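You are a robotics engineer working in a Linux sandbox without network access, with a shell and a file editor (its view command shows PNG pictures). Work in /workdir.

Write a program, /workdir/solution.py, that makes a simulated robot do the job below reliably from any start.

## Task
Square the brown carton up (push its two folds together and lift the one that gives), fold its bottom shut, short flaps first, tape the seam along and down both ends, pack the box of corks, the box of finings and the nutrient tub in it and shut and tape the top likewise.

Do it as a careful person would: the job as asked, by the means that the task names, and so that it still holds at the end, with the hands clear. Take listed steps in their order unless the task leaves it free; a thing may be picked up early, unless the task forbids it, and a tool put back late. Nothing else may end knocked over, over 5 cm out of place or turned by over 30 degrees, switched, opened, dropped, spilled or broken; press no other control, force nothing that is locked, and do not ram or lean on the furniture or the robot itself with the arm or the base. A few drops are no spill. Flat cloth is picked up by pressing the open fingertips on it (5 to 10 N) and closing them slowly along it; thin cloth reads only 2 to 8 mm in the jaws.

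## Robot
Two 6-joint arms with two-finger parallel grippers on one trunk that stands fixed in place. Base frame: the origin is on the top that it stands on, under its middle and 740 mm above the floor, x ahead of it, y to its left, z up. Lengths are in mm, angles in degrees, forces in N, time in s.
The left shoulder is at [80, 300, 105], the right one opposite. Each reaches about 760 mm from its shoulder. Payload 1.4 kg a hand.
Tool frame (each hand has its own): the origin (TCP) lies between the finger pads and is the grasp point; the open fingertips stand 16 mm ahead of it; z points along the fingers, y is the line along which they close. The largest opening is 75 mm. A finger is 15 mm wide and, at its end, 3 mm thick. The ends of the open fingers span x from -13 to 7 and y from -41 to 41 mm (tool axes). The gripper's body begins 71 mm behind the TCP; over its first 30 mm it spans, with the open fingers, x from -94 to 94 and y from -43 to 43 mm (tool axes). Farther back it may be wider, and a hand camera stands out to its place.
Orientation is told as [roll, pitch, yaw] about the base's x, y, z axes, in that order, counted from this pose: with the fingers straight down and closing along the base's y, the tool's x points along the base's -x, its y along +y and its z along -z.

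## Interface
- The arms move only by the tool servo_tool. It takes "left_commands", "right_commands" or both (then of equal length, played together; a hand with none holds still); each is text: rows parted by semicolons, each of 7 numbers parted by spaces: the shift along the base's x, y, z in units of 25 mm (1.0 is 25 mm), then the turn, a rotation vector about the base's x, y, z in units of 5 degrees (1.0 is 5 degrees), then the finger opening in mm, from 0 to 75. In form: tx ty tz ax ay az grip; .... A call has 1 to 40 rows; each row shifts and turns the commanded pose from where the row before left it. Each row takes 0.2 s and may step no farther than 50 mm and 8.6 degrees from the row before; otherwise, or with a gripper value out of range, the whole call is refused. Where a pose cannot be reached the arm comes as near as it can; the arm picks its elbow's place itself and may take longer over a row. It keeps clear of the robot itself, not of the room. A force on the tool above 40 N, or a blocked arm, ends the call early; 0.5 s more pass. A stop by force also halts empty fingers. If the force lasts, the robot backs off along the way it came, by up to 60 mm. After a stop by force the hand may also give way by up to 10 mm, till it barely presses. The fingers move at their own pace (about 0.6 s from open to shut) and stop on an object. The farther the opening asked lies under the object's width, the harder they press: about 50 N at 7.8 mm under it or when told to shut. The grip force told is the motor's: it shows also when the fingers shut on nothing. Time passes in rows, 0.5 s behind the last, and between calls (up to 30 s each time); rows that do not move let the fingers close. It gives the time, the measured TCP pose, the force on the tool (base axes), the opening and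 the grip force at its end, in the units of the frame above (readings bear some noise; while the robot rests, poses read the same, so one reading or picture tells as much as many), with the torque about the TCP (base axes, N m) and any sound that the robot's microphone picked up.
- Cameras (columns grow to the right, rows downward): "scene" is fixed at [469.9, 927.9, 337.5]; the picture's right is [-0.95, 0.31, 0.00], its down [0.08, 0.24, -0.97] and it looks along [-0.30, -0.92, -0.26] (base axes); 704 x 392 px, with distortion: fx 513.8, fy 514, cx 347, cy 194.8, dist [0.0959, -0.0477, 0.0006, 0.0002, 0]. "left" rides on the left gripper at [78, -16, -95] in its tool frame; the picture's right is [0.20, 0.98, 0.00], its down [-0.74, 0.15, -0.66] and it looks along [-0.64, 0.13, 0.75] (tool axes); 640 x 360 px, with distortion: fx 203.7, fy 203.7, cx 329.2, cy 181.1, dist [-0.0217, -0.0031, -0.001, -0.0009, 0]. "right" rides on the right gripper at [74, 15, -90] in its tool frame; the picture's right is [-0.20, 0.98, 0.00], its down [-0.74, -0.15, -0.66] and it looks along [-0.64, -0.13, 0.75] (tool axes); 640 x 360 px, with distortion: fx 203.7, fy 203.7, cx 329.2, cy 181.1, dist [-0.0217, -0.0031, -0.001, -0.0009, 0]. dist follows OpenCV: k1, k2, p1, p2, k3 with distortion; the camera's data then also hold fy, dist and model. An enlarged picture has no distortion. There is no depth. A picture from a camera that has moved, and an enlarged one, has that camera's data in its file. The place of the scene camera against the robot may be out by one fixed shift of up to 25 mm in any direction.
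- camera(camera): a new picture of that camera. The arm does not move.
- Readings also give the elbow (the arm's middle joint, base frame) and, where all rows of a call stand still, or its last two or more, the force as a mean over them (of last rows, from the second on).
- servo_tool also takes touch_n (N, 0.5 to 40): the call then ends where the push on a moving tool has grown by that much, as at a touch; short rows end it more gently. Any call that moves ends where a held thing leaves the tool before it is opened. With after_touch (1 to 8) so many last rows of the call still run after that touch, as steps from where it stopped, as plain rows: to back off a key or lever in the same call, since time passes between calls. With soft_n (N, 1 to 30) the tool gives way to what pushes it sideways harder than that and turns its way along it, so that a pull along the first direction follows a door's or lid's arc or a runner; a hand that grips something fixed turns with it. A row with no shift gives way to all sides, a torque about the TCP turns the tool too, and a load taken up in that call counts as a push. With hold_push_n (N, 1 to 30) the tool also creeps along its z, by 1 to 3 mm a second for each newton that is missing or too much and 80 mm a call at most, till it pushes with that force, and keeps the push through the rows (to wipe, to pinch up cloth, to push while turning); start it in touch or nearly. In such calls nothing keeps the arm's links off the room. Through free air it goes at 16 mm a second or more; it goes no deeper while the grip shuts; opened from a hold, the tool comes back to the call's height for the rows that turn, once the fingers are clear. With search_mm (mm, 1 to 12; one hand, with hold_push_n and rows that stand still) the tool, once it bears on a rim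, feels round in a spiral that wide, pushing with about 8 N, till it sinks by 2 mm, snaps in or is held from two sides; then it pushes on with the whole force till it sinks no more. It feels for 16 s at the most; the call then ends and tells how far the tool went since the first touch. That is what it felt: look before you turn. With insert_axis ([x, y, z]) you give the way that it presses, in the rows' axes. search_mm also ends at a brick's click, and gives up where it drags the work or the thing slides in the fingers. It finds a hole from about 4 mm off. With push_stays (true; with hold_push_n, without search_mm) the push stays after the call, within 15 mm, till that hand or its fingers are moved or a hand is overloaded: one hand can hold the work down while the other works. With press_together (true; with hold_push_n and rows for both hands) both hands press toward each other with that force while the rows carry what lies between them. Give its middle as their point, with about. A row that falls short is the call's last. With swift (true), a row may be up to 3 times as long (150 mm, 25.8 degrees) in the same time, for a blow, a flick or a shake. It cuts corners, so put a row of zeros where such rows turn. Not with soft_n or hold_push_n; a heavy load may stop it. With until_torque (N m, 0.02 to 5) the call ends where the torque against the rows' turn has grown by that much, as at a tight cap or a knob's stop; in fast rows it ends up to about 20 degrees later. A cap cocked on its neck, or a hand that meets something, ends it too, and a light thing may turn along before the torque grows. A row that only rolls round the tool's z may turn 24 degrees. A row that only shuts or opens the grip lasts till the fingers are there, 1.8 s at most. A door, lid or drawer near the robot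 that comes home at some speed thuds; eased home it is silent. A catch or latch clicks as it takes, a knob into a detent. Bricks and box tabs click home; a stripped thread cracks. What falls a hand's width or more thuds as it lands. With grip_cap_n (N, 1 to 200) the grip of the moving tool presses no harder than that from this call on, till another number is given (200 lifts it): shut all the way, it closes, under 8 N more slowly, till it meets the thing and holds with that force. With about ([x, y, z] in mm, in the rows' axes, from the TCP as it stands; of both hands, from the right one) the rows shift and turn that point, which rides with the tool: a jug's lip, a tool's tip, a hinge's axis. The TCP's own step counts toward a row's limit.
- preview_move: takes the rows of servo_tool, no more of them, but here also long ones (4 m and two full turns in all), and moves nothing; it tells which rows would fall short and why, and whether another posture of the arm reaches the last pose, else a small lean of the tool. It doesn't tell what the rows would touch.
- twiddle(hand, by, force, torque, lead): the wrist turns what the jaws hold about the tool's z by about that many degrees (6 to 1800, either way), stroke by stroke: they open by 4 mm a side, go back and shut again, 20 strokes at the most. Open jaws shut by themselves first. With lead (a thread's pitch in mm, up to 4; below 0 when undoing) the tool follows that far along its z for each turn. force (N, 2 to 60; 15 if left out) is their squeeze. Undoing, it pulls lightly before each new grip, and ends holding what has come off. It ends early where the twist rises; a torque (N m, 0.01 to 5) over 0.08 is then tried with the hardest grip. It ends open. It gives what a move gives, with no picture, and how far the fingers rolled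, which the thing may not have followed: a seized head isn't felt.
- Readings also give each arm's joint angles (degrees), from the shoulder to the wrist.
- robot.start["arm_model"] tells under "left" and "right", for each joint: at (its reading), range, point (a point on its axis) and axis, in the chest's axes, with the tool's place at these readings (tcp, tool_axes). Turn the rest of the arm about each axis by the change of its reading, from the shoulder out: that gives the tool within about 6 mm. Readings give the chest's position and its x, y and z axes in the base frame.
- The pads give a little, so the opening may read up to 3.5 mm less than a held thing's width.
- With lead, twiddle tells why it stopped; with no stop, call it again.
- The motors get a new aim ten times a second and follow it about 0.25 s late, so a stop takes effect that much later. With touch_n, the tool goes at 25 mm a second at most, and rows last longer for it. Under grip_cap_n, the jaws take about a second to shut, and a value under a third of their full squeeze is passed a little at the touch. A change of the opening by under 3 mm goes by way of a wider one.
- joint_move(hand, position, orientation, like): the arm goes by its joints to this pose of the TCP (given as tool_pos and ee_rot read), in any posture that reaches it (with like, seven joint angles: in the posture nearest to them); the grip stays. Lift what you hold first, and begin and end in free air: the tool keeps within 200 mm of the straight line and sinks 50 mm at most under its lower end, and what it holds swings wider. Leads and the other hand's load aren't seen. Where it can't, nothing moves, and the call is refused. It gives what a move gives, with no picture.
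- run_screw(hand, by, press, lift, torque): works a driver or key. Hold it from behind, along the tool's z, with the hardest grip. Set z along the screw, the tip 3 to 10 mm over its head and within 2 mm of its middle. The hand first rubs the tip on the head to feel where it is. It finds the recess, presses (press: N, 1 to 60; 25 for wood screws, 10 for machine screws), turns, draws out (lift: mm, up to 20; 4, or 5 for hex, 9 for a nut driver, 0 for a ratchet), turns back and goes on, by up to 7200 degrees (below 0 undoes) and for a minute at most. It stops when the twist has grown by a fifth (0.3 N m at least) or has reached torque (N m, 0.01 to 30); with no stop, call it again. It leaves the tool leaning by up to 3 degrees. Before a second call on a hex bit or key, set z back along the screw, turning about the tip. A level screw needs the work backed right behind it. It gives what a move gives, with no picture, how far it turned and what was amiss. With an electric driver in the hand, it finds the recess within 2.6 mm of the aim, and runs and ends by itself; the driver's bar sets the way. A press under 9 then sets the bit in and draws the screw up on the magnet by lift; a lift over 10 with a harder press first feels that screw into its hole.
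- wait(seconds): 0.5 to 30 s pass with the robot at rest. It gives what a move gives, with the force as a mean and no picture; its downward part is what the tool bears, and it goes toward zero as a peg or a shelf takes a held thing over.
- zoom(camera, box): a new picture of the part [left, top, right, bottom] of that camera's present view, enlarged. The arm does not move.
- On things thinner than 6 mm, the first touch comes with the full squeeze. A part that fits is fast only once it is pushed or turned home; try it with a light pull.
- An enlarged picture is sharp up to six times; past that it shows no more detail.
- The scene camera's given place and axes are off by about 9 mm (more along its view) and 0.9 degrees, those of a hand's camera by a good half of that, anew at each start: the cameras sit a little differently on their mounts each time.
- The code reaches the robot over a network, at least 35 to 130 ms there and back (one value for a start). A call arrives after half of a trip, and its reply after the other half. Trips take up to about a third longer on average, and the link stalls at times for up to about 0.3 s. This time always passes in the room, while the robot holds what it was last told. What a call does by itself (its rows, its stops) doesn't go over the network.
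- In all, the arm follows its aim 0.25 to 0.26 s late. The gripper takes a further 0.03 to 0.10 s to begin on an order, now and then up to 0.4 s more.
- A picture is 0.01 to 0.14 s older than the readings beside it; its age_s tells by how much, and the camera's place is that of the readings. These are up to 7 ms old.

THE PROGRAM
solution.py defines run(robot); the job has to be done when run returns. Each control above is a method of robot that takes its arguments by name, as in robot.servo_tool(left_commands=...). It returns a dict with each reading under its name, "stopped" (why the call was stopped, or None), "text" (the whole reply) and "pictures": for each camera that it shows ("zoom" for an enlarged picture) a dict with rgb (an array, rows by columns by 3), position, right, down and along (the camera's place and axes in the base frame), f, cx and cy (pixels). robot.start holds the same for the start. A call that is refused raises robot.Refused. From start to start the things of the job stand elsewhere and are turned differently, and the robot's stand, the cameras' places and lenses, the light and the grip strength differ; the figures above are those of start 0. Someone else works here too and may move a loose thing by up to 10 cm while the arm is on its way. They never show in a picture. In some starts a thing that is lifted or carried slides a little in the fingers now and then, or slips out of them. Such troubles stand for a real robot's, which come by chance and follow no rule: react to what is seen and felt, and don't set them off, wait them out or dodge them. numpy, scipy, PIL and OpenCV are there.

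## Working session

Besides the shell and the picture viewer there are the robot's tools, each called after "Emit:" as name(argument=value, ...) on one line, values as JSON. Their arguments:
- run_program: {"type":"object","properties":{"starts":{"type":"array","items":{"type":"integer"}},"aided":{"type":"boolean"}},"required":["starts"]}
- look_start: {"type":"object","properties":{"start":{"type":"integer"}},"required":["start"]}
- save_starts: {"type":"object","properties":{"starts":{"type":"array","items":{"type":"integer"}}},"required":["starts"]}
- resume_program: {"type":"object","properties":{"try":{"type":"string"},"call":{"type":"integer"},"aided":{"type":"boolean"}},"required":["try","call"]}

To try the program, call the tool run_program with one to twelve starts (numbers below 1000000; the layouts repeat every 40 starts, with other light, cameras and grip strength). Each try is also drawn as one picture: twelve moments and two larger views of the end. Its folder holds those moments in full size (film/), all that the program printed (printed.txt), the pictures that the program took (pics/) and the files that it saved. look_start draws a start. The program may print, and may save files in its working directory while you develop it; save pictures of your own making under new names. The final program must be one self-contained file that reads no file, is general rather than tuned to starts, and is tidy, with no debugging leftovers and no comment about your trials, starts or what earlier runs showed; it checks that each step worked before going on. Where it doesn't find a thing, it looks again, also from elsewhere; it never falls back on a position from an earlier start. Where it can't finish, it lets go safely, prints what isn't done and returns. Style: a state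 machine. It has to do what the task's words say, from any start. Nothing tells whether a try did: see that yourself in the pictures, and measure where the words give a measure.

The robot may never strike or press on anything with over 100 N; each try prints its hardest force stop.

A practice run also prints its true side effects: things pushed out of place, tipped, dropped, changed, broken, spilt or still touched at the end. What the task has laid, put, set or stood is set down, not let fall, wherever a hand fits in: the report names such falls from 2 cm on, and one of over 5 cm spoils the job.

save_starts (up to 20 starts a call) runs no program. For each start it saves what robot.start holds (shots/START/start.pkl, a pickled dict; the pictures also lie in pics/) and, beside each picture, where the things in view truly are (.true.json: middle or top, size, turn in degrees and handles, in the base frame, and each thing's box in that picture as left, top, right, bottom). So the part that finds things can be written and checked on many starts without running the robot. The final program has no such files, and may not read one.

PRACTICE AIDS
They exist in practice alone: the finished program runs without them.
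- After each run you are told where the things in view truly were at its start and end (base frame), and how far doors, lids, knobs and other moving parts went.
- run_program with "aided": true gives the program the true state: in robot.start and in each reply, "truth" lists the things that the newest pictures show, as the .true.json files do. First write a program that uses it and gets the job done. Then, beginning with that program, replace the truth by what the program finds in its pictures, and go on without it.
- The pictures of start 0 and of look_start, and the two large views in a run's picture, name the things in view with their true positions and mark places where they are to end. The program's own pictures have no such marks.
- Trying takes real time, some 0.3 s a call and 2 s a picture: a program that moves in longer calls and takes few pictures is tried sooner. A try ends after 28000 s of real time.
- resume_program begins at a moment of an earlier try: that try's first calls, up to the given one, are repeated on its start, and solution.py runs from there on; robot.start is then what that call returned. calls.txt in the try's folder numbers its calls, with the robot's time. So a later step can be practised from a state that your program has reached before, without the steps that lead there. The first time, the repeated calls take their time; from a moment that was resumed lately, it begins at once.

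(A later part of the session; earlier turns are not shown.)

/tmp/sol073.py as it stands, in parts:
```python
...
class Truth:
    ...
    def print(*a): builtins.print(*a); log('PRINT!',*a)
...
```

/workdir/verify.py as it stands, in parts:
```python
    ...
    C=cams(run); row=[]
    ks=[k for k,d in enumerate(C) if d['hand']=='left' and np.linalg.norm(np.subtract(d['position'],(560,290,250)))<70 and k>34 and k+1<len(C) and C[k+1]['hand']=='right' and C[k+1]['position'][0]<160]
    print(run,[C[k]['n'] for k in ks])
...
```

Emit:
run_program(starts=[7000,7002,7007,7009,7012,7013,7015,7017,7025,7028,7030,7034])

```text
start 7000: the program ran to its end; ended at 1751 s after 889 calls; force stops 1, the hardest at 40 N; side effects: none; picture: runs/081_start7000/film.png
truly, at the start (base frame, mm): brown carton middle [325.0, 113.0, 14.0], turned 107.0 degrees; box of corks middle [290.0, -106.0, 37.0], turned -18.0 degrees; brown carton inside top [367.0, 126.0, 91.0], turned 107.0 degrees; box of finings middle [509.0, -98.0, 18.0], turned 102.0 degrees; nutrient tub middle [186.0, -96.0, 44.0], turned 87.0 degrees; brown carton back bottom flap middle [367.0, 282.0, 23.0], turned to 0.0 degrees (shut 90.0, open 0.0); brown carton back wall middle [282.0, 257.0, 23.0], turned to 178.0 degrees (shut 90.0, open 0.0); packing board middle [306.0, 205.0, 6.0], turned 88.0 degrees; brown carton front bottom flap middle [410.0, 139.0, 14.0], turned to 0.0 degrees (shut 90.0, open 0.0); brown carton left bottom flap middle [416.0, 104.0, 20.0], turned to 0.0 degrees (shut 90.0, open 0.0); brown carton back top flap middle [197.0, 232.0, 23.0], turned to 0.0 degrees (shut 90.0, open 0.0); brown carton left wall middle [335.0, 80.0, 20.0], turned to 2.0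 degrees (shut 90.0, open 0.0); red tape gun middle [314.0, 518.0, 41.0], turned -177.0 degrees; brown carton front top flap middle [239.0, 88.0, 14.0], turned to 0.0 degrees (shut 90.0, open 0.0); brown carton left top flap middle [253.0, 55.0, 20.0], turned to 0.0 degrees (shut 90.0, open 0.0)
truly, at the end (base frame, mm): brown carton middle [297.0, 126.0, 64.0], turned 12.0 degrees; brown carton inside top [313.0, 51.0, 20.0], turned 12.0 degrees; packing board middle [305.0, 206.0, 6.0], turned 88.0 degrees; brown carton front top flap middle [305.0, 88.0, 115.0], turned to 90.2 degrees (shut 90.0, open 0.0); red tape gun middle [310.0, 526.0, 41.0], turned -174.0 degrees; brown carton right top flap middle [388.0, 65.0, 111.0], turned to 90.0 degrees (shut 90.0, open 0.0); brown carton left top flap middle [243.0, 37.0, 111.0], turned to 90.0 degrees (shut 90.0, open 0.0); brown carton front bottom flap middle [305.0, 88.0, 14.0], turned to 90.0 degrees (shut 90.0, open 0.0); brown carton right wall middle [425.0, 74.0, 64.0], turned to 87.6 degrees (shut 90.0, open 0.0); brown carton back top flap middle [327.0, 14.0, 115.0], turned to 90.3 degrees (shut 90.0, open 0.0); brown carton back wall middle [335.0, -23.0, 64.0], turned to 92.4 degrees (shut 90.0, open 0.0); brown carton left wall middle [206.0, 28.0, 64.0], turned to 87.6 degrees (shut 90.0, open 0.0)
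truly, parts that move: brown carton back bottom flap turns from 90 (shut) to 0 (open) degrees: 0 at the start, -1.5 to 90.3 on the way, 90 at the end; brown carton back wall turns from 90 (shut) to 0 (open) degrees: 178 at the start, 45 to 178 on the way, 92.4 at the end; brown carton front bottom flap turns from 90 (shut) to 0 (open) degrees: 0 at the start, -1.3 to 90.3 on the way, 90 at the end; brown carton left bottom flap turns from 90 (shut) to 0 (open) degrees: 0 at the start, 0 to 148.2 on the way, 89.7 at the end; brown carton back top flap turns from 90 (shut) to 0 (open) degrees: 0 at the start, -0.5 to 90.3 on the way, 90.3 at the end; brown carton left wall turns from 90 (shut) to 0 (open) degrees: 2 at the start, 2 to 135 on the way, 87.6 at the end; brown carton front top flap turns from 90 (shut) to 0 (open) degrees: 0 at the start, -0.4 to 90.4 on the way, 90.2 at the end; brown carton left top flap turns from 90 (shut) to 0 (open) degrees: 0 at the start, -1.4 to 115.4 on the way, 90 at the end
make_room: a move ended early (stopped in row 6 (right hand): the held thing left the tool; the commanded pose is now the measured one)
square_up: a move ended early (stopped in row 6 (left hand): the force on the tool passed its limit at 40 N (the readings are from after the stop); the commanded pose is now the measured one)
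take_gun: a move ended early (stopped in row 17 (left hand): the held thing left the tool; the commanded pose is now the measured one)
take_gun: the tape gun has slid toward the fingertips
The job is done.

start 7002: the program ran to its end; ended at 1407 s after 699 calls; force stops 0; side effects: none; picture: runs/081_start7002/film.png
truly, at the start (base frame, mm): brown carton middle [355.0, 173.0, 14.0], turned 89.0 degrees; box of corks middle [189.0, -103.0, 37.0], turned -40.0 degrees; brown carton inside top [400.0, 173.0, 91.0], turned 89.0 degrees; box of finings middle [342.0, -148.0, 40.0], turned -92.0 degrees; nutrient tub middle [310.0, -45.0, 44.0], turned 88.0 degrees; brown carton back wall middle [356.0, 323.0, 23.0], turned to 178.0 degrees (shut 90.0, open 0.0); brown carton back bottom flap middle [445.0, 322.0, 23.0], turned to 0.0 degrees (shut 90.0, open 0.0); packing board middle [336.0, 248.0, 6.0], turned 89.0 degrees; brown carton back top flap middle [267.0, 324.0, 23.0], turned to 0.0 degrees (shut 90.0, open 0.0); brown carton front bottom flap middle [444.0, 172.0, 14.0], turned to 0.0 degrees (shut 90.0, open 0.0); brown carton left bottom flap middle [440.0, 137.0, 20.0], turned to 0.0 degrees (shut 90.0, open 0.0); brown carton left wall middle [355.0, 138.0, 20.0], turned to 2.0 degrees (shut 90.0, open 0.0); brown carton front top flap middle [266.0, 174.0, 14.0], turned to 0.0 degrees (shut 90.0, open 0.0); brown carton left top flap middle [270.0, 139.0, 20.0], turned to 0.0 degrees (shut 90.0, open 0.0); red tape gun middle [335.0, 561.0, 41.0], turned -176.0 degrees
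truly, at the end (base frame, mm): brown carton middle [300.0, 128.0, 64.0], turned 12.0 degrees; packing board middle [335.0, 249.0, 6.0], turned 89.0 degrees; brown carton front top flap middle [308.0, 90.0, 115.0], turned to 90.2 degrees (shut 90.0, open 0.0); brown carton right top flap middle [392.0, 68.0, 111.0], turned to 90.0 degrees (shut 90.0, open 0.0); red tape gun middle [332.0, 564.0, 41.0], turned -176.0 degrees; brown carton left top flap middle [247.0, 39.0, 111.0], turned to 90.0 degrees (shut 90.0, open 0.0); brown carton front bottom flap middle [308.0, 90.0, 14.0], turned to 90.0 degrees (shut 90.0, open 0.0); brown carton right wall middle [429.0, 77.0, 64.0], turned to 87.7 degrees (shut 90.0, open 0.0); brown carton back top flap middle [331.0, 16.0, 115.0], turned to 90.3 degrees (shut 90.0, open 0.0); brown carton back wall middle [339.0, -21.0, 64.0], turned to 92.3 degrees (shut 90.0, open 0.0); brown carton left wall middle [210.0, 29.0, 64.0], turned to 87.7 degrees (shut 90.0, open 0.0)
truly, parts that move: brown carton back wall turns from 90 (shut) to 0 (open) degrees: 178 at the start, 45 to 178 on the way, 92.3 at the end; brown carton back bottom flap turns from 90 (shut) to 0 (open) degrees: 0 at the start, -1.4 to 90.3 on the way, 90 at the end; brown carton back top flap turns from 90 (shut) to 0 (open) degrees: 0 at the start, -1.6 to 90.3 on the way, 90.3 at the end; brown carton front bottom flap turns from 90 (shut) to 0 (open) degrees: 0 at the start, 0 to 90.4 on the way, 90 at the end; brown carton left bottom flap turns from 90 (shut) to 0 (open) degrees: 0 at the start, 0 to 148.2 on the way, 89.7 at the end; brown carton left wall turns from 90 (shut) to 0 (open) degrees: 2 at the start, 2 to 135 on the way, 87.7 at the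 end; brown carton front top flap turns from 90 (shut) to 0 (open) degrees: 0 at the start, -0.3 to 90.4 on the way, 90.2 at the end; brown carton left top flap turns from 90 (shut) to 0 (open) degrees: 0 at the start, -1.6 to 115.7 on the way, 90 at the end
pack: the box of corks does not seem to be where it was
The job is done.

start 7007: the program ran to its end; ended at 1372 s after 692 calls; force stops 0; side effects: none; picture: runs/081_start7007/film.png
truly, at the start (base frame, mm): brown carton middle [361.0, 81.0, 14.0], turned 163.0 degrees; box of corks middle [289.0, -248.0, 37.0], turned 57.0 degrees; brown carton inside top [375.0, 123.0, 91.0], turned 163.0 degrees; box of finings middle [119.0, -147.0, 34.0], turned 145.0 degrees; nutrient tub middle [290.0, -102.0, 44.0], turned 178.0 degrees; brown carton front bottom flap middle [388.0, 165.0, 14.0], turned to 0.0 degrees (shut 90.0, open 0.0); brown carton left bottom flap middle [420.0, 151.0, 20.0], turned to 0.0 degrees (shut 90.0, open 0.0); red tape gun middle [342.0, 453.0, 41.0], turned -178.0 degrees; brown carton back bottom flap middle [245.0, 211.0, 23.0], turned to 0.0 degrees (shut 90.0, open 0.0); packing board middle [331.0, 140.0, 6.0], turned 87.0 degrees; brown carton right bottom flap middle [210.0, 217.0, 16.0], turned to -0.0 degrees (shut 90.0, open 0.0); brown carton left wall middle [395.0, 70.0, 20.0], turned to 2.0 degrees (shut 90.0, open 0.0); brown carton back wall middle [218.0, 126.0, 23.0], turned to 178.0 degrees (shut 90.0, open 0.0); brown carton left top flap middle [369.0, -11.0, 20.0], turned to 0.0 degrees (shut 90.0, open 0.0); brown carton front top flap middle [335.0, -4.0, 14.0], turned to 0.0 degrees (shut 90.0, open 0.0); brown carton back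 top flap middle [192.0, 41.0, 23.0], turned to 0.0 degrees (shut 90.0, open 0.0)
truly, at the end (base frame, mm): brown carton middle [297.0, 121.0, 64.0], turned 14.0 degrees; red tape gun middle [340.0, 454.0, 41.0], turned -177.0 degrees; brown carton front top flap middle [307.0, 84.0, 115.0], turned to 90.2 degrees (shut 90.0, open 0.0); packing board middle [331.0, 140.0, 6.0], turned 87.0 degrees; brown carton right top flap middle [391.0, 64.0, 109.0], turned to 93.0 degrees (shut 90.0, open 0.0); brown carton left top flap middle [247.0, 30.0, 111.0], turned to 90.0 degrees (shut 90.0, open 0.0); brown carton front bottom flap middle [307.0, 84.0, 14.0], turned to 90.0 degrees (shut 90.0, open 0.0); brown carton right wall middle [427.0, 75.0, 64.0], turned to 87.6 degrees (shut 90.0, open 0.0); brown carton back top flap middle [331.0, 10.0, 115.0], turned to 90.3 degrees (shut 90.0, open 0.0); brown carton back wall middle [341.0, -27.0, 64.0], turned to 92.4 degrees (shut 90.0, open 0.0); brown carton left wall middle [211.0, 19.0, 64.0], turned to 87.6 degrees (shut 90.0, open 0.0)
truly, parts that move: brown carton front bottom flap turns from 90 (shut) to 0 (open) degrees: 0 at the start, 0 to 90.4 on the way, 90 at the end; brown carton left bottom flap turns from 90 (shut) to 0 (open) degrees: 0 at the start, 0 to 148.1 on the way, 89.7 at the end; brown carton back bottom flap turns from 90 (shut) to 0 (open) degrees: 0 at the start, -1.2 to 90.3 on the way, 90 at the end; brown carton right bottom flap turns from 90 (shut) to 0 (open) degrees: -0 at the start, -0.1 to 148.6 on the way, 89.7 at the end; brown carton left wall turns from 90 (shut) to 0 (open) degrees: 2 at the start, 2 to 135 on the way, 87.6 at the end; brown carton back wall turns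 from 90 (shut) to 0 (open) degrees: 178 at the start, 45 to 178 on the way, 92.4 at the end; brown carton left top flap turns from 90 (shut) to 0 (open) degrees: 0 at the start, -1.3 to 116.7 on the way, 90 at the end; brown carton front top flap turns from 90 (shut) to 0 (open) degrees: 0 at the start, -0.5 to 90.6 on the way, 90.2 at the end
make_room: the box of finings does not seem to be where it was
The job is done.

start 7009: the program ran to its end; ended at 1225 s after 614 calls; force stops 0; side effects: none; picture: runs/081_start7009/film.png
truly, at the start (base frame, mm): brown carton middle [370.0, 43.0, 14.0], turned 85.0 degrees; box of corks middle [510.0, -173.0, 31.0], turned 88.0 degrees; brown carton inside top [414.0, 39.0, 91.0], turned 85.0 degrees; box of finings middle [129.0, -119.0, 34.0], turned 137.0 degrees; nutrient tub middle [391.0, -195.0, 44.0], turned 150.0 degrees; brown carton right wall middle [385.0, 228.0, 16.0], turned to 2.0 degrees (shut 90.0, open 0.0); brown carton back wall middle [382.0, 193.0, 23.0], turned to 178.0 degrees (shut 90.0, open 0.0); brown carton right bottom flap middle [470.0, 220.0, 16.0], turned to -0.0 degrees (shut 90.0, open 0.0); brown carton right top flap middle [301.0, 235.0, 16.0], turned to -0.0 degrees (shut 90.0, open 0.0); brown carton back bottom flap middle [471.0, 185.0, 23.0], turned to 0.0 degrees (shut 90.0, open 0.0); brown carton back top flap middle [294.0, 200.0, 23.0], turned to 0.0 degrees (shut 90.0, open 0.0); packing board middle [330.0, 182.0, 6.0], turned 89.0 degrees; red tape gun middle [332.0, 495.0, 41.0], turned -176.0 degrees; brown carton front bottom flap middle [458.0, 36.0, 14.0], turned to 0.0 degrees (shut 90.0, open 0.0); brown carton left wall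 middle [367.0, 8.0, 20.0], turned to 2.0 degrees (shut 90.0, open 0.0); brown carton left bottom flap middle [451.0, 1.0, 20.0], turned to 0.0 degrees (shut 90.0, open 0.0)
truly, at the end (base frame, mm): brown carton middle [297.0, 124.0, 64.0], turned 13.0 degrees; red tape gun middle [330.0, 496.0, 41.0], turned -176.0 degrees; brown carton front top flap middle [306.0, 87.0, 115.0], turned to 90.2 degrees (shut 90.0, open 0.0); packing board middle [329.0, 182.0, 6.0], turned 89.0 degrees; brown carton right top flap middle [389.0, 65.0, 111.0], turned to 90.0 degrees (shut 90.0, open 0.0); brown carton left top flap middle [245.0, 35.0, 111.0], turned to 90.0 degrees (shut 90.0, open 0.0); brown carton right wall middle [426.0, 74.0, 64.0], turned to 87.6 degrees (shut 90.0, open 0.0); brown carton back top flap middle [328.0, 13.0, 115.0], turned to 90.3 degrees (shut 90.0, open 0.0); brown carton back wall middle [336.0, -24.0, 64.0], turned to 92.4 degrees (shut 90.0, open 0.0); brown carton left wall middle [208.0, 26.0, 64.0], turned to 87.6 degrees (shut 90.0, open 0.0)
truly, parts that move: brown carton right wall turns from 90 (shut) to 0 (open) degrees: 2 at the start, 2 to 135 on the way, 87.6 at the end; brown carton back wall turns from 90 (shut) to 0 (open) degrees: 178 at the start, 45 to 178 on the way, 92.4 at the end; brown carton right bottom flap turns from 90 (shut) to 0 (open) degrees: -0 at the start, -0 to 144.9 on the way, 89.7 at the end; brown carton right top flap turns from 90 (shut) to 0 (open) degrees: -0 at the start, -0 to 147.7 on the way, 90 at the end; brown carton back bottom flap turns from 90 (shut) to 0 (open) degrees: 0 at the start, -1.7 to 90.3 on the way, 90 at the end; brown carton back top flap turns from 90 (shut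) to 0 (open) degrees: 0 at the start, -0.6 to 90.3 on the way, 90.3 at the end; brown carton front bottom flap turns from 90 (shut) to 0 (open) degrees: 0 at the start, 0 to 90.4 on the way, 90 at the end; brown carton left wall turns from 90 (shut) to 0 (open) degrees: 2 at the start, 2 to 135 on the way, 87.6 at the end
The job is done.

start 7012: the program ran to its end; ended at 1222 s after 610 calls; force stops 0; side effects: none; picture: runs/081_start7012/film.png
truly, at the start (base frame, mm): brown carton middle [355.0, 131.0, 14.0], turned 92.0 degrees; box of corks middle [228.0, -151.0, 37.0], turned 61.0 degrees; brown carton inside top [400.0, 132.0, 91.0], turned 92.0 degrees; box of finings middle [461.0, -101.0, 40.0], turned 75.0 degrees; nutrient tub middle [460.0, -21.0, 44.0], turned -88.0 degrees; brown carton back bottom flap middle [440.0, 283.0, 23.0], turned to 0.0 degrees (shut 90.0, open 0.0); brown carton back wall middle [351.0, 280.0, 23.0], turned to 178.0 degrees (shut 90.0, open 0.0); brown carton right bottom flap middle [435.0, 318.0, 16.0], turned to -0.0 degrees (shut 90.0, open 0.0); brown carton right wall middle [350.0, 316.0, 16.0], turned to 2.0 degrees (shut 90.0, open 0.0); packing board middle [333.0, 205.0, 6.0], turned 92.0 degrees; brown carton back top flap middle [262.0, 278.0, 23.0], turned to 0.0 degrees (shut 90.0, open 0.0); brown carton right top flap middle [265.0, 313.0, 16.0], turned to -0.0 degrees (shut 90.0, open 0.0); brown carton front bottom flap middle [444.0, 133.0, 14.0], turned to 0.0 degrees (shut 90.0, open 0.0); brown carton left bottom flap middle [441.0, 98.0, 20.0], turned to 0.0 degrees (shut 90.0, open 0.0); brown carton left wall middle [356.0, 95.0, 20.0], turned to 2.0 degrees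 (shut 90.0, open 0.0); brown carton front top flap middle [267.0, 128.0, 14.0], turned to 0.0 degrees (shut 90.0, open 0.0)
truly, at the end (base frame, mm): brown carton middle [300.0, 129.0, 64.0], turned 11.0 degrees; packing board middle [333.0, 205.0, 6.0], turned 92.0 degrees; brown carton front top flap middle [307.0, 91.0, 115.0], turned to 90.2 degrees (shut 90.0, open 0.0); red tape gun middle [318.0, 519.0, 41.0], turned -174.0 degrees; brown carton right top flap middle [390.0, 67.0, 111.0], turned to 90.0 degrees (shut 90.0, open 0.0); brown carton right wall middle [427.0, 75.0, 64.0], turned to 87.5 degrees (shut 90.0, open 0.0); brown carton back top flap middle [328.0, 17.0, 115.0], turned to 90.3 degrees (shut 90.0, open 0.0); brown carton back wall middle [335.0, -21.0, 64.0], turned to 92.5 degrees (shut 90.0, open 0.0); brown carton left wall middle [208.0, 33.0, 64.0], turned to 87.5 degrees (shut 90.0, open 0.0)
truly, parts that move: brown carton back bottom flap turns from 90 (shut) to 0 (open) degrees: 0 at the start, -1.6 to 90.3 on the way, 90 at the end; brown carton back wall turns from 90 (shut) to 0 (open) degrees: 178 at the start, 45 to 178 on the way, 92.5 at the end; brown carton right bottom flap turns from 90 (shut) to 0 (open) degrees: -0 at the start, -0 to 146.7 on the way, 89.7 at the end; brown carton right wall turns from 90 (shut) to 0 (open) degrees: 2 at the start, 2 to 135 on the way, 87.5 at the end; brown carton back top flap turns from 90 (shut) to 0 (open) degrees: 0 at the start, -1.3 to 90.3 on the way, 90.3 at the end; brown carton right top flap turns from 90 (shut) to 0 (open) degrees: -0 at the start, -0 to 148.7 on the way, 90 at the end; brown carton front bottom flap turns from 90 (shut) to 0 (open) degrees: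 0 at the start, 0 to 90.4 on the way, 90 at the end; brown carton left bottom flap turns from 90 (shut) to 0 (open) degrees: 0 at the start, 0 to 148 on the way, 89.7 at the end
The job is done.

start 7013: the program ran to its end; ended at 1338 s after 632 calls; force stops 0; side effects: none; picture: runs/081_start7013/film.png
truly, at the start (base frame, mm): brown carton middle [299.0, 114.0, 14.0], turned 103.0 degrees; box of corks middle [253.0, -170.0, 37.0], turned 36.0 degrees; brown carton inside top [342.0, 124.0, 91.0], turned 103.0 degrees; box of finings middle [369.0, -122.0, 40.0], turned -115.0 degrees; nutrient tub middle [204.0, -75.0, 44.0], turned 177.0 degrees; brown carton back bottom flap middle [353.0, 280.0, 23.0], turned to 0.0 degrees (shut 90.0, open 0.0); packing board middle [339.0, 206.0, 6.0], turned 90.0 degrees; brown carton back wall middle [266.0, 260.0, 23.0], turned to 178.0 degrees (shut 90.0, open 0.0); brown carton front bottom flap middle [385.0, 133.0, 14.0], turned to 0.0 degrees (shut 90.0, open 0.0); brown carton left bottom flap middle [389.0, 98.0, 20.0], turned to 0.0 degrees (shut 90.0, open 0.0); brown carton back top flap middle [180.0, 241.0, 23.0], turned to 0.0 degrees (shut 90.0, open 0.0); red tape gun middle [333.0, 519.0, 41.0], turned -175.0 degrees; brown carton left wall middle [306.0, 80.0, 20.0], turned to 2.0 degrees (shut 90.0, open 0.0); brown carton front top flap middle [212.0, 95.0, 14.0], turned to 0.0 degrees (shut 90.0, open 0.0); brown carton left top flap middle [223.0, 61.0, 20.0], turned to 0.0 degrees (shut 90.0, open 0.0)
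truly, at the end (base frame, mm): brown carton middle [302.0, 132.0, 64.0], turned 12.0 degrees; brown carton inside top [317.0, 57.0, 20.0], turned 12.0 degrees; packing board middle [339.0, 206.0, 6.0], turned 90.0 degrees; brown carton front top flap middle [309.0, 95.0, 115.0], turned to 90.2 degrees (shut 90.0, open 0.0); red tape gun middle [330.0, 520.0, 41.0], turned -174.0 degrees; brown carton right top flap middle [393.0, 71.0, 109.0], turned to 92.8 degrees (shut 90.0, open 0.0); brown carton left top flap middle [248.0, 44.0, 111.0], turned to 90.0 degrees (shut 90.0, open 0.0); brown carton front bottom flap middle [309.0, 95.0, 14.0], turned to 90.0 degrees (shut 90.0, open 0.0); brown carton right wall middle [430.0, 80.0, 64.0], turned to 87.5 degrees (shut 90.0, open 0.0); brown carton back top flap middle [332.0, 20.0, 115.0], turned to 90.3 degrees (shut 90.0, open 0.0); brown carton left wall middle [211.0, 34.0, 64.0], turned to 87.5 degrees (shut 90.0, open 0.0); brown carton back wall middle [339.0, -17.0, 64.0], turned to 92.5 degrees (shut 90.0, open 0.0)
truly, parts that move: brown carton back bottom flap turns from 90 (shut) to 0 (open) degrees: 0 at the start, -1.5 to 90.3 on the way, 90 at the end; brown carton back wall turns from 90 (shut) to 0 (open) degrees: 178 at the start, 45 to 178 on the way, 92.5 at the end; brown carton front bottom flap turns from 90 (shut) to 0 (open) degrees: 0 at the start, -0.7 to 90.4 on the way, 90 at the end; brown carton left bottom flap turns from 90 (shut) to 0 (open) degrees: 0 at the start, 0 to 148 on the way, 89.7 at the end; brown carton back top flap turns from 90 (shut) to 0 (open) degrees: 0 at the start, -1.3 to 90.3 on the way, 90.3 at the end; brown carton left wall turns from 90 (shut) to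 0 (open) degrees: 2 at the start, 2 to 135 on the way, 87.5 at the end; brown carton front top flap turns from 90 (shut) to 0 (open) degrees: 0 at the start, 0 to 90.6 on the way, 90.2 at the end; brown carton left top flap turns from 90 (shut) to 0 (open) degrees: 0 at the start, -1.4 to 116.7 on the way, 90 at the end
The job is done.

start 7015: the program ran to its end; ended at 1222 s after 614 calls; force stops 0; side effects: none; picture: runs/081_start7015/film.png
truly, at the start (base frame, mm): brown carton middle [354.0, 86.0, 14.0], turned 89.0 degrees; box of corks middle [177.0, -31.0, 37.0], turned 95.0 degrees; brown carton inside top [399.0, 85.0, 91.0], turned 89.0 degrees; box of finings middle [291.0, -190.0, 40.0], turned -125.0 degrees; nutrient tub middle [183.0, -118.0, 44.0], turned -93.0 degrees; brown carton right wall middle [356.0, 271.0, 16.0], turned to 2.0 degrees (shut 90.0, open 0.0); brown carton right bottom flap middle [441.0, 270.0, 16.0], turned to -0.0 degrees (shut 90.0, open 0.0); brown carton back wall middle [355.0, 236.0, 23.0], turned to 178.0 degrees (shut 90.0, open 0.0); brown carton back bottom flap middle [444.0, 235.0, 23.0], turned to 0.0 degrees (shut 90.0, open 0.0); brown carton right top flap middle [271.0, 271.0, 16.0], turned to -0.0 degrees (shut 90.0, open 0.0); brown carton back top flap middle [266.0, 236.0, 23.0], turned to 0.0 degrees (shut 90.0, open 0.0); packing board middle [335.0, 161.0, 6.0], turned 89.0 degrees; red tape gun middle [334.0, 474.0, 41.0], turned -176.0 degrees; brown carton front bottom flap middle [443.0, 85.0, 14.0], turned to 0.0 degrees (shut 90.0, open 0.0); brown carton left wall middle [354.0, 51.0, 20.0], turned to 2.0 degrees (shut 90.0, open 0.0); brown carton left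 bottom flap middle [439.0, 50.0, 20.0], turned to 0.0 degrees (shut 90.0, open 0.0)
truly, at the end (base frame, mm): brown carton middle [302.0, 129.0, 64.0], turned 9.0 degrees; red tape gun middle [332.0, 475.0, 41.0], turned -175.0 degrees; brown carton front top flap middle [308.0, 91.0, 115.0], turned to 90.2 degrees (shut 90.0, open 0.0); packing board middle [334.0, 161.0, 6.0], turned 89.0 degrees; brown carton right top flap middle [390.0, 63.0, 111.0], turned to 90.6 degrees (shut 90.0, open 0.0); brown carton left top flap middle [244.0, 43.0, 111.0], turned to 90.0 degrees (shut 90.0, open 0.0); brown carton front bottom flap middle [308.0, 91.0, 14.0], turned to 90.0 degrees (shut 90.0, open 0.0); brown carton right wall middle [428.0, 71.0, 64.0], turned to 87.4 degrees (shut 90.0, open 0.0); brown carton back top flap middle [327.0, 16.0, 115.0], turned to 90.3 degrees (shut 90.0, open 0.0); brown carton left wall middle [207.0, 35.0, 64.0], turned to 87.4 degrees (shut 90.0, open 0.0); brown carton back wall middle [333.0, -22.0, 64.0], turned to 92.6 degrees (shut 90.0, open 0.0)
truly, parts that move: brown carton right wall turns from 90 (shut) to 0 (open) degrees: 2 at the start, 2 to 135 on the way, 87.4 at the end; brown carton right bottom flap turns from 90 (shut) to 0 (open) degrees: -0 at the start, -0 to 148.5 on the way, 89.7 at the end; brown carton back wall turns from 90 (shut) to 0 (open) degrees: 178 at the start, 45 to 178 on the way, 92.6 at the end; brown carton back bottom flap turns from 90 (shut) to 0 (open) degrees: 0 at the start, -1.6 to 90.3 on the way, 90 at the end; brown carton right top flap turns from 90 (shut) to 0 (open) degrees: -0 at the start, -0 to 150.7 on the way, 90.6 at the end; brown carton back top flap turns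 from 90 (shut) to 0 (open) degrees: 0 at the start, -0.8 to 90.3 on the way, 90.3 at the end; brown carton front bottom flap turns from 90 (shut) to 0 (open) degrees: 0 at the start, 0 to 90.4 on the way, 90 at the end; brown carton left wall turns from 90 (shut) to 0 (open) degrees: 2 at the start, 2 to 135 on the way, 87.4 at the end
The job is done.

start 7017: the program ran to its end; ended at 1325 s after 624 calls; force stops 0; side effects: none; picture: runs/081_start7017/film.png
truly, at the start (base frame, mm): box of corks middle [179.0, -60.0, 37.0], turned -19.0 degrees; brown carton inside top [378.0, 119.0, 91.0], turned 89.0 degrees; box of finings middle [210.0, -172.0, 40.0], turned -86.0 degrees; nutrient tub middle [401.0, -148.0, 44.0], turned -68.0 degrees; brown carton back bottom flap middle [426.0, 268.0, 23.0], turned to 0.0 degrees (shut 90.0, open 0.0); brown carton back wall middle [337.0, 270.0, 23.0], turned to 178.0 degrees (shut 90.0, open 0.0); packing board middle [315.0, 196.0, 6.0], turned 89.0 degrees; brown carton back top flap middle [248.0, 272.0, 23.0], turned to 0.0 degrees (shut 90.0, open 0.0); brown carton front bottom flap middle [422.0, 118.0, 14.0], turned to 0.0 degrees (shut 90.0, open 0.0); brown carton left bottom flap middle [418.0, 83.0, 20.0], turned to 0.0 degrees (shut 90.0, open 0.0); brown carton left wall middle [333.0, 85.0, 20.0], turned to 2.0 degrees (shut 90.0, open 0.0); red tape gun middle [319.0, 508.0, 41.0], turned -176.0 degrees; brown carton front top flap middle [245.0, 122.0, 14.0], turned to 0.0 degrees (shut 90.0, open 0.0); brown carton left top flap middle [248.0, 87.0, 20.0], turned to 0.0 degrees (shut 90.0, open 0.0)
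truly, at the end (base frame, mm): brown carton middle [302.0, 129.0, 64.0], turned 10.0 degrees; packing board middle [315.0, 196.0, 6.0], turned 89.0 degrees; brown carton front top flap middle [309.0, 91.0, 115.0], turned to 90.1 degrees (shut 90.0, open 0.0); red tape gun middle [317.0, 516.0, 41.0], turned -174.0 degrees; brown carton right top flap middle [391.0, 65.0, 111.0], turned to 90.0 degrees (shut 90.0, open 0.0); brown carton left top flap middle [246.0, 42.0, 111.0], turned to 90.0 degrees (shut 90.0, open 0.0); brown carton right wall middle [429.0, 73.0, 64.0], turned to 87.7 degrees (shut 90.0, open 0.0); brown carton back top flap middle [328.0, 16.0, 115.0], turned to 90.3 degrees (shut 90.0, open 0.0); brown carton left wall middle [209.0, 34.0, 64.0], turned to 87.7 degrees (shut 90.0, open 0.0); brown carton back wall middle [335.0, -22.0, 64.0], turned to 92.3 degrees (shut 90.0, open 0.0)
truly, parts that move: brown carton back bottom flap turns from 90 (shut) to 0 (open) degrees: 0 at the start, -1.6 to 90.3 on the way, 90 at the end; brown carton back wall turns from 90 (shut) to 0 (open) degrees: 178 at the start, 45 to 178 on the way, 92.3 at the end; brown carton back top flap turns from 90 (shut) to 0 (open) degrees: 0 at the start, -1.2 to 90.3 on the way, 90.3 at the end; brown carton front bottom flap turns from 90 (shut) to 0 (open) degrees: 0 at the start, 0 to 90.4 on the way, 90 at the end; brown carton left bottom flap turns from 90 (shut) to 0 (open) degrees: 0 at the start, 0 to 147.8 on the way, 89.7 at the end; brown carton left wall turns from 90 (shut) to 0 (open) degrees: 2 at the start, 2 to 135 on the way, 87.7 at the end; brown carton front top flap turns from 90 (shut) to 0 (open) degrees: 0 at the start, 0 to 90.4 on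 the way, 90.1 at the end; brown carton left top flap turns from 90 (shut) to 0 (open) degrees: 0 at the start, -2.3 to 115.8 on the way, 90 at the end
The job is done.

start 7025: the program ran to its end; ended at 1243 s after 608 calls; force stops 0; side effects: none; picture: runs/081_start7025/film.png
truly, at the start (base frame, mm): brown carton middle [326.0, 65.0, 14.0], turned 102.0 degrees; box of corks middle [167.0, -142.0, 36.0], turned 149.0 degrees; brown carton inside top [370.0, 74.0, 91.0], turned 102.0 degrees; box of finings middle [318.0, -142.0, 40.0], turned 77.0 degrees; nutrient tub middle [399.0, -149.0, 44.0], turned 153.0 degrees; brown carton right bottom flap middle [372.0, 264.0, 16.0], turned to -0.0 degrees (shut 90.0, open 0.0); brown carton back bottom flap middle [383.0, 230.0, 23.0], turned to 0.0 degrees (shut 90.0, open 0.0); brown carton right wall middle [289.0, 247.0, 16.0], turned to 2.0 degrees (shut 90.0, open 0.0); brown carton back wall middle [296.0, 212.0, 23.0], turned to 178.0 degrees (shut 90.0, open 0.0); packing board middle [333.0, 170.0, 6.0], turned 91.0 degrees; red tape gun middle [322.0, 483.0, 41.0], turned -174.0 degrees; brown carton back top flap middle [209.0, 194.0, 23.0], turned to 0.0 degrees (shut 90.0, open 0.0); brown carton front bottom flap middle [413.0, 83.0, 14.0], turned to 0.0 degrees (shut 90.0, open 0.0); brown carton left bottom flap middle [416.0, 48.0, 20.0], turned to 0.0 degrees (shut 90.0, open 0.0); brown carton left wall middle [333.0, 31.0, 20.0], turned to 2.0 degrees (shut 90.0, open 0.0); brown carton left top flap middle [250.0, 14.0, 20.0], turned to 0.0 degrees (shut 90.0, open 0.0)
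truly, at the end (base frame, mm): brown carton middle [304.0, 127.0, 64.0], turned 10.0 degrees; red tape gun middle [321.0, 485.0, 41.0], turned -174.0 degrees; brown carton front top flap middle [310.0, 90.0, 115.0], turned to 90.1 degrees (shut 90.0, open 0.0); packing board middle [333.0, 170.0, 6.0], turned 91.0 degrees; brown carton right top flap middle [393.0, 63.0, 111.0], turned to 90.0 degrees (shut 90.0, open 0.0); brown carton left top flap middle [247.0, 41.0, 111.0], turned to 90.0 degrees (shut 90.0, open 0.0); brown carton right wall middle [430.0, 71.0, 64.0], turned to 87.5 degrees (shut 90.0, open 0.0); brown carton back top flap middle [330.0, 15.0, 115.0], turned to 90.3 degrees (shut 90.0, open 0.0); brown carton back wall middle [336.0, -23.0, 64.0], turned to 92.5 degrees (shut 90.0, open 0.0); brown carton left wall middle [210.0, 33.0, 64.0], turned to 87.5 degrees (shut 90.0, open 0.0)
truly, parts that move: brown carton right bottom flap turns from 90 (shut) to 0 (open) degrees: -0 at the start, -0 to 148.6 on the way, 89.7 at the end; brown carton back bottom flap turns from 90 (shut) to 0 (open) degrees: 0 at the start, -1.6 to 90.3 on the way, 90 at the end; brown carton right wall turns from 90 (shut) to 0 (open) degrees: 2 at the start, 2 to 135 on the way, 87.5 at the end; brown carton back wall turns from 90 (shut) to 0 (open) degrees: 178 at the start, 45 to 178 on the way, 92.5 at the end; brown carton back top flap turns from 90 (shut) to 0 (open) degrees: 0 at the start, 0 to 90.3 on the way, 90.3 at the end; brown carton front bottom flap turns from 90 (shut) to 0 (open) degrees: 0 at the start, 0 to 90.4 on the way, 90 at the end; brown carton left bottom flap turns from 90 (shut) to 0 (open) degrees: 0 at the start, 0 to 147.8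 on the way, 89.7 at the end; brown carton left wall turns from 90 (shut) to 0 (open) degrees: 2 at the start, 2 to 135 on the way, 87.5 at the end
The job is done.

start 7028: the program ran to its end; ended at 1209 s after 605 calls; force stops 0; side effects: none; picture: runs/081_start7028/film.png
truly, at the start (base frame, mm): brown carton middle [345.0, 141.0, 14.0], turned 89.0 degrees; box of corks middle [137.0, -61.0, 33.0], turned -103.0 degrees; brown carton inside top [390.0, 140.0, 91.0], turned 89.0 degrees; box of finings middle [253.0, -18.0, 40.0], turned 164.0 degrees; nutrient tub middle [450.0, -23.0, 44.0], turned -5.0 degrees; brown carton back bottom flap middle [437.0, 289.0, 23.0], turned to 0.0 degrees (shut 90.0, open 0.0); brown carton back wall middle [348.0, 291.0, 23.0], turned to 178.0 degrees (shut 90.0, open 0.0); brown carton right bottom flap middle [434.0, 324.0, 16.0], turned to -0.0 degrees (shut 90.0, open 0.0); brown carton right wall middle [349.0, 326.0, 16.0], turned to 2.0 degrees (shut 90.0, open 0.0); packing board middle [327.0, 216.0, 6.0], turned 89.0 degrees; brown carton back top flap middle [259.0, 292.0, 23.0], turned to 0.0 degrees (shut 90.0, open 0.0); brown carton right top flap middle [264.0, 327.0, 16.0], turned to -0.0 degrees (shut 90.0, open 0.0); brown carton front bottom flap middle [434.0, 139.0, 14.0], turned to 0.0 degrees (shut 90.0, open 0.0); brown carton left bottom flap middle [429.0, 104.0, 20.0], turned to 0.0 degrees (shut 90.0, open 0.0); brown carton left wall middle [345.0, 106.0, 20.0], turned to 2.0 degrees (shut 90.0, open 0.0); brown carton left top flap middle [260.0, 107.0, 20.0], turned to 0.0 degrees (shut 90.0, open 0.0)
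truly, at the end (base frame, mm): brown carton middle [303.0, 127.0, 64.0], turned 10.0 degrees; packing board middle [326.0, 216.0, 6.0], turned 89.0 degrees; brown carton front top flap middle [310.0, 90.0, 115.0], turned to 90.2 degrees (shut 90.0, open 0.0); red tape gun middle [327.0, 538.0, 41.0], turned -173.0 degrees; brown carton right top flap middle [392.0, 64.0, 111.0], turned to 90.0 degrees (shut 90.0, open 0.0); brown carton left top flap middle [247.0, 40.0, 111.0], turned to 90.0 degrees (shut 90.0, open 0.0); brown carton front bottom flap middle [310.0, 90.0, 14.0], turned to 90.0 degrees (shut 90.0, open 0.0); brown carton right wall middle [429.0, 73.0, 64.0], turned to 87.8 degrees (shut 90.0, open 0.0); brown carton back top flap middle [329.0, 15.0, 115.0], turned to 90.3 degrees (shut 90.0, open 0.0); brown carton back wall middle [336.0, -23.0, 64.0], turned to 92.2 degrees (shut 90.0, open 0.0); brown carton left wall middle [209.0, 32.0, 64.0], turned to 87.8 degrees (shut 90.0, open 0.0)
truly, parts that move: brown carton back bottom flap turns from 90 (shut) to 0 (open) degrees: 0 at the start, -1.3 to 90.3 on the way, 90 at the end; brown carton back wall turns from 90 (shut) to 0 (open) degrees: 178 at the start, 45 to 178 on the way, 92.2 at the end; brown carton right bottom flap turns from 90 (shut) to 0 (open) degrees: -0 at the start, -0 to 148.4 on the way, 89.7 at the end; brown carton right wall turns from 90 (shut) to 0 (open) degrees: 2 at the start, 2 to 135 on the way, 87.8 at the end; brown carton back top flap turns from 90 (shut) to 0 (open) degrees: 0 at the start, -0.3 to 90.3 on the way, 90.3 at the end; brown carton right top flap turns from 90 (shut) to 0 (open) degrees: -0 at the start, -0 to 148.5 on the way, 90 at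 the end; brown carton front bottom flap turns from 90 (shut) to 0 (open) degrees: 0 at the start, 0 to 90.4 on the way, 90 at the end; brown carton left bottom flap turns from 90 (shut) to 0 (open) degrees: 0 at the start, 0 to 147.9 on the way, 89.7 at the end
The job is done.

start 7030: the program ran to its end; ended at 1232 s after 617 calls; force stops 0; side effects: none; picture: runs/081_start7030/film.png
truly, at the start (base frame, mm): brown carton middle [356.0, 163.0, 14.0], turned 91.0 degrees; box of corks middle [180.0, -114.0, 37.0], turned -135.0 degrees; brown carton inside top [400.0, 164.0, 91.0], turned 91.0 degrees; box of finings middle [370.0, -57.0, 40.0], turned 170.0 degrees; nutrient tub middle [438.0, -131.0, 44.0], turned -148.0 degrees; brown carton back bottom flap middle [442.0, 314.0, 23.0], turned to 0.0 degrees (shut 90.0, open 0.0); brown carton back wall middle [353.0, 313.0, 23.0], turned to 178.0 degrees (shut 90.0, open 0.0); packing board middle [334.0, 237.0, 6.0], turned 91.0 degrees; brown carton back top flap middle [264.0, 311.0, 23.0], turned to 0.0 degrees (shut 90.0, open 0.0); brown carton front bottom flap middle [445.0, 165.0, 14.0], turned to 0.0 degrees (shut 90.0, open 0.0); brown carton left bottom flap middle [441.0, 129.0, 20.0], turned to 0.0 degrees (shut 90.0, open 0.0); brown carton left wall middle [357.0, 128.0, 20.0], turned to 2.0 degrees (shut 90.0, open 0.0); brown carton front top flap middle [267.0, 161.0, 14.0], turned to 0.0 degrees (shut 90.0, open 0.0); brown carton left top flap middle [272.0, 126.0, 20.0], turned to 0.0 degrees (shut 90.0, open 0.0); red tape gun middle [324.0, 550.0, 41.0], turned -174.0 degrees
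truly, at the end (base frame, mm): brown carton middle [305.0, 128.0, 64.0], turned 9.0 degrees; brown carton inside top [318.0, 52.0, 20.0], turned 9.0 degrees; packing board middle [334.0, 237.0, 6.0], turned 91.0 degrees; brown carton front top flap middle [311.0, 90.0, 115.0], turned to 90.2 degrees (shut 90.0, open 0.0); red tape gun middle [321.0, 558.0, 41.0], turned -171.0 degrees; brown carton right top flap middle [392.0, 63.0, 111.0], turned to 90.0 degrees (shut 90.0, open 0.0); brown carton front bottom flap middle [311.0, 90.0, 14.0], turned to 90.0 degrees (shut 90.0, open 0.0); brown carton right wall middle [429.0, 70.0, 64.0], turned to 88.9 degrees (shut 90.0, open 0.0); brown carton back top flap middle [327.0, 14.0, 115.0], turned to 90.3 degrees (shut 90.0, open 0.0); brown carton back wall middle [333.0, -23.0, 64.0], turned to 91.1 degrees (shut 90.0, open 0.0); brown carton left wall middle [209.0, 34.0, 64.0], turned to 88.9 degrees (shut 90.0, open 0.0)
truly, parts that move: brown carton back bottom flap turns from 90 (shut) to 0 (open) degrees: 0 at the start, -1.7 to 90.4 on the way, 90 at the end; brown carton back wall turns from 90 (shut) to 0 (open) degrees: 178 at the start, 45 to 178 on the way, 91.1 at the end; brown carton back top flap turns from 90 (shut) to 0 (open) degrees: 0 at the start, -0.3 to 90.3 on the way, 90.3 at the end; brown carton front bottom flap turns from 90 (shut) to 0 (open) degrees: 0 at the start, -0.2 to 90.5 on the way, 90 at the end; brown carton left bottom flap turns from 90 (shut) to 0 (open) degrees: 0 at the start, 0 to 148.2 on the way, 89.7 at the end; brown carton left wall turns from 90 (shut) to 0 (open) degrees: 2 at the start, 2 to 135 on the way, 88.9 at the end; brown carton front top flap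 turns from 90 (shut) to 0 (open) degrees: 0 at the start, -0.5 to 90.4 on the way, 90.2 at the end; brown carton left top flap turns from 90 (shut) to 0 (open) degrees: 0 at the start, -2.2 to 116.5 on the way, 90 at the end
The job is done.

start 7034: the program ran to its end; ended at 1585 s after 764 calls; force stops 0; side effects: none; picture: runs/081_start7034/film.png
truly, at the start (base frame, mm): brown carton middle [358.0, 85.0, 14.0], turned 90.0 degrees; box of corks middle [225.0, -70.0, 37.0], turned -8.0 degrees; brown carton inside top [402.0, 85.0, 91.0], turned 90.0 degrees; box of finings middle [288.0, -183.0, 40.0], turned 44.0 degrees; nutrient tub middle [448.0, -125.0, 44.0], turned -95.0 degrees; brown carton right wall middle [359.0, 270.0, 16.0], turned to 2.0 degrees (shut 90.0, open 0.0); brown carton right bottom flap middle [444.0, 270.0, 16.0], turned to -0.0 degrees (shut 90.0, open 0.0); brown carton back wall middle [359.0, 235.0, 23.0], turned to 178.0 degrees (shut 90.0, open 0.0); brown carton back bottom flap middle [448.0, 234.0, 23.0], turned to 0.0 degrees (shut 90.0, open 0.0); brown carton right top flap middle [274.0, 271.0, 16.0], turned to -0.0 degrees (shut 90.0, open 0.0); brown carton back top flap middle [270.0, 236.0, 23.0], turned to 0.0 degrees (shut 90.0, open 0.0); packing board middle [295.0, 195.0, 6.0], turned 89.0 degrees; brown carton front bottom flap middle [447.0, 85.0, 14.0], turned to 0.0 degrees (shut 90.0, open 0.0); red tape gun middle [298.0, 508.0, 41.0], turned -176.0 degrees; brown carton front top flap middle [269.0, 86.0, 14.0], turned to 0.0 degrees (shut 90.0, open 0.0); brown carton left wall middle [358.0, 50.0, 20.0], turned to 2.0 degrees (shut 90.0, open 0.0)
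truly, at the end (base frame, mm): brown carton middle [272.0, 140.0, 64.0], turned 19.0 degrees; brown carton inside top [296.0, 68.0, 20.0], turned 19.0 degrees; brown carton front top flap middle [284.0, 104.0, 115.0], turned to 90.2 degrees (shut 90.0, open 0.0); packing board middle [294.0, 195.0, 6.0], turned 89.0 degrees; red tape gun middle [295.0, 513.0, 41.0], turned -173.0 degrees; brown carton right top flap middle [369.0, 91.0, 111.0], turned to 90.9 degrees (shut 90.0, open 0.0); brown carton right wall middle [405.0, 104.0, 64.0], turned to 87.9 degrees (shut 90.0, open 0.0); brown carton front bottom flap middle [284.0, 104.0, 14.0], turned to 90.0 degrees (shut 90.0, open 0.0); brown carton back top flap middle [314.0, 33.0, 115.0], turned to 90.3 degrees (shut 90.0, open 0.0); brown carton left wall middle [193.0, 33.0, 64.0], turned to 87.9 degrees (shut 90.0, open 0.0); brown carton back wall middle [326.0, -3.0, 64.0], turned to 92.1 degrees (shut 90.0, open 0.0)
truly, parts that move: brown carton right wall turns from 90 (shut) to 0 (open) degrees: 2 at the start, 2 to 135 on the way, 87.9 at the end; brown carton right bottom flap turns from 90 (shut) to 0 (open) degrees: -0 at the start, -0 to 148.3 on the way, 89.7 at the end; brown carton back wall turns from 90 (shut) to 0 (open) degrees: 178 at the start, 45 to 178 on the way, 92.1 at the end; brown carton back bottom flap turns from 90 (shut) to 0 (open) degrees: 0 at the start, -1 to 90.3 on the way, 90 at the end; brown carton right top flap turns from 90 (shut) to 0 (open) degrees: -0 at the start, -0 to 151.7 on the way, 90.9 at the end; brown carton back top flap turns from 90 (shut) to 0 (open) degrees: 0 at the start, -2.2 to 90.4 on the way, 90.3 at the end; brown carton front bottom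 flap turns from 90 (shut) to 0 (open) degrees: 0 at the start, -0.4 to 90.3 on the way, 90 at the end; brown carton front top flap turns from 90 (shut) to 0 (open) degrees: 0 at the start, -0.1 to 90.4 on the way, 90.2 at the end
The top lacks tape at 14 spots.
The job is done.
```

```bash
cd /workdir; python3 verify.py 081_start70{00,02,07,09,12,34}; python3 - <<'E'
L=[l.split() for l in open('runs/081_start7000/calls.txt')]
print(' '.join('%s:%s%.1f'%(b[0],b[3][0],float(b[1])-float(a[1])) for a,b in zip(L,L[1:]) if 215<int(b[0])<360))
E
```

```text
081_start7000 []
216:c0.1 217:s8.6 218:s5.2 219:w1.2 220:c0.1 221:c0.1 222:s1.9 223:s3.4 224:s1.2 225:s2.4 226:s4.4 227:s3.5 228:w1.1 229:c0.1 230:c0.1 231:s3.3 232:s5.0 233:w1.0 234:c0.1 235:c0.2 236:s10.9 237:s8.8 238:s1.6 239:w1.1 240:c0.1 241:c0.1 242:s1.9 243:j0.8 244:j0.8 245:w1.6 246:s1.2 247:s1.2 248:s3.2 249:s1.2 250:s1.2 251:s4.1 252:s4.7 253:s3.8 254:w1.1 255:c0.2 256:c0.1 257:s3.0 258:s4.9 259:w1.1 260:c0.3 261:c0.2 262:s7.5 263:w1.0 264:c0.2 265:s3.6 266:w1.2 267:c0.0 268:s3.2 269:w1.0 270:c0.1 271:s3.5 272:w1.1 273:c0.1 274:s2.7 275:w1.1 276:c0.1 277:s2.5 278:w1.1 279:c0.1 280:s3.0 281:w1.1 282:c0.1 283:s2.9 284:w1.1 285:c0.1 286:s2.7 287:w1.1 288:c0.1 289:s4.3 290:w1.1 291:c0.1 292:s3.3 293:w1.1 294:c0.1 295:s3.3 296:w1.1 297:c0.1 298:s4.2 299:s2.5 300:w1.1 301:c0.1 302:c0.1 303:s3.1 304:s4.8 305:w1.1 306:c0.1 307:c0.1 308:s7.7 309:s8.7 310:s1.4 311:w1.1 312:c0.1 313:c0.1 314:s2.1 315:s1.1 316:s1.1 317:s1.3 318:s1.2 319:s1.0 320:s1.2 321:s1.2 322:s1.7 323:s2.2 324:s5.4 325:w5.6 326:s3.4 327:s6.7 328:s5.2 329:w1.2 330:c0.1 331:c0.1 332:s3.0 333:s3.9 334:w1.1 335:c0.1 336:c0.1 337:s8.3 338:s4.9 339:w1.1 340:c0.1 341:c0.1 342:s1.7 343:s1.0 344:s6.4 345:s1.0 346:s1.1 347:s1.2 348:s5.3 349:s4.0 350:w1.1 351:c0.1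 352:c0.1 353:s8.6 354:s5.8 355:w1.0 356:c0.1 357:c0.2 358:s10.1 359:s3.4Traceback (most recent call last):
  File "/workdir/verify.py", line 19, in <module>
    b,t=ks[0],ks[-1]
        ~~^^^
IndexError: list index out of range
```

View /workdir/pics/a.png

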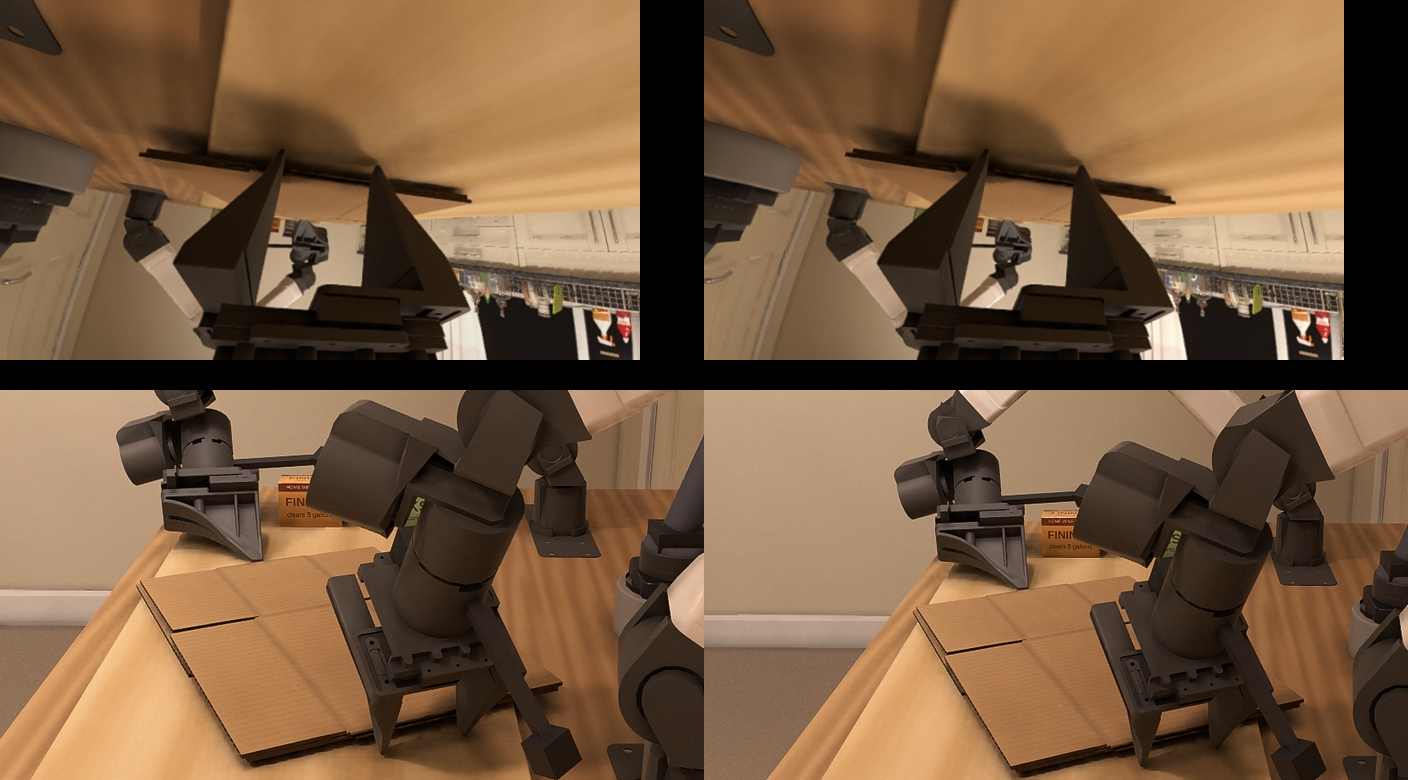

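```bash
cd /workdir; sed -i "s/np.linalg.norm(np.subtract(d\['position'\],(560,290,250)))<70 and k>34/d['position'][0]>480 and k>34/; s/C\[k+1\]\['position'\]\[0\]<160/C[k+1]['position'][0]<200 and C[k+1]['n']==d['n']+1/" verify.py; python3 verify.py 081_start70{00,02,07,09,12,34}
```

```text
081_start7000 [648, 928]
081_start7002 [427, 744]
081_start7007 [478, 736]
081_start7009 [418, 655]
081_start7012 [415, 651]
081_start7034 [434, 675, 801]
```

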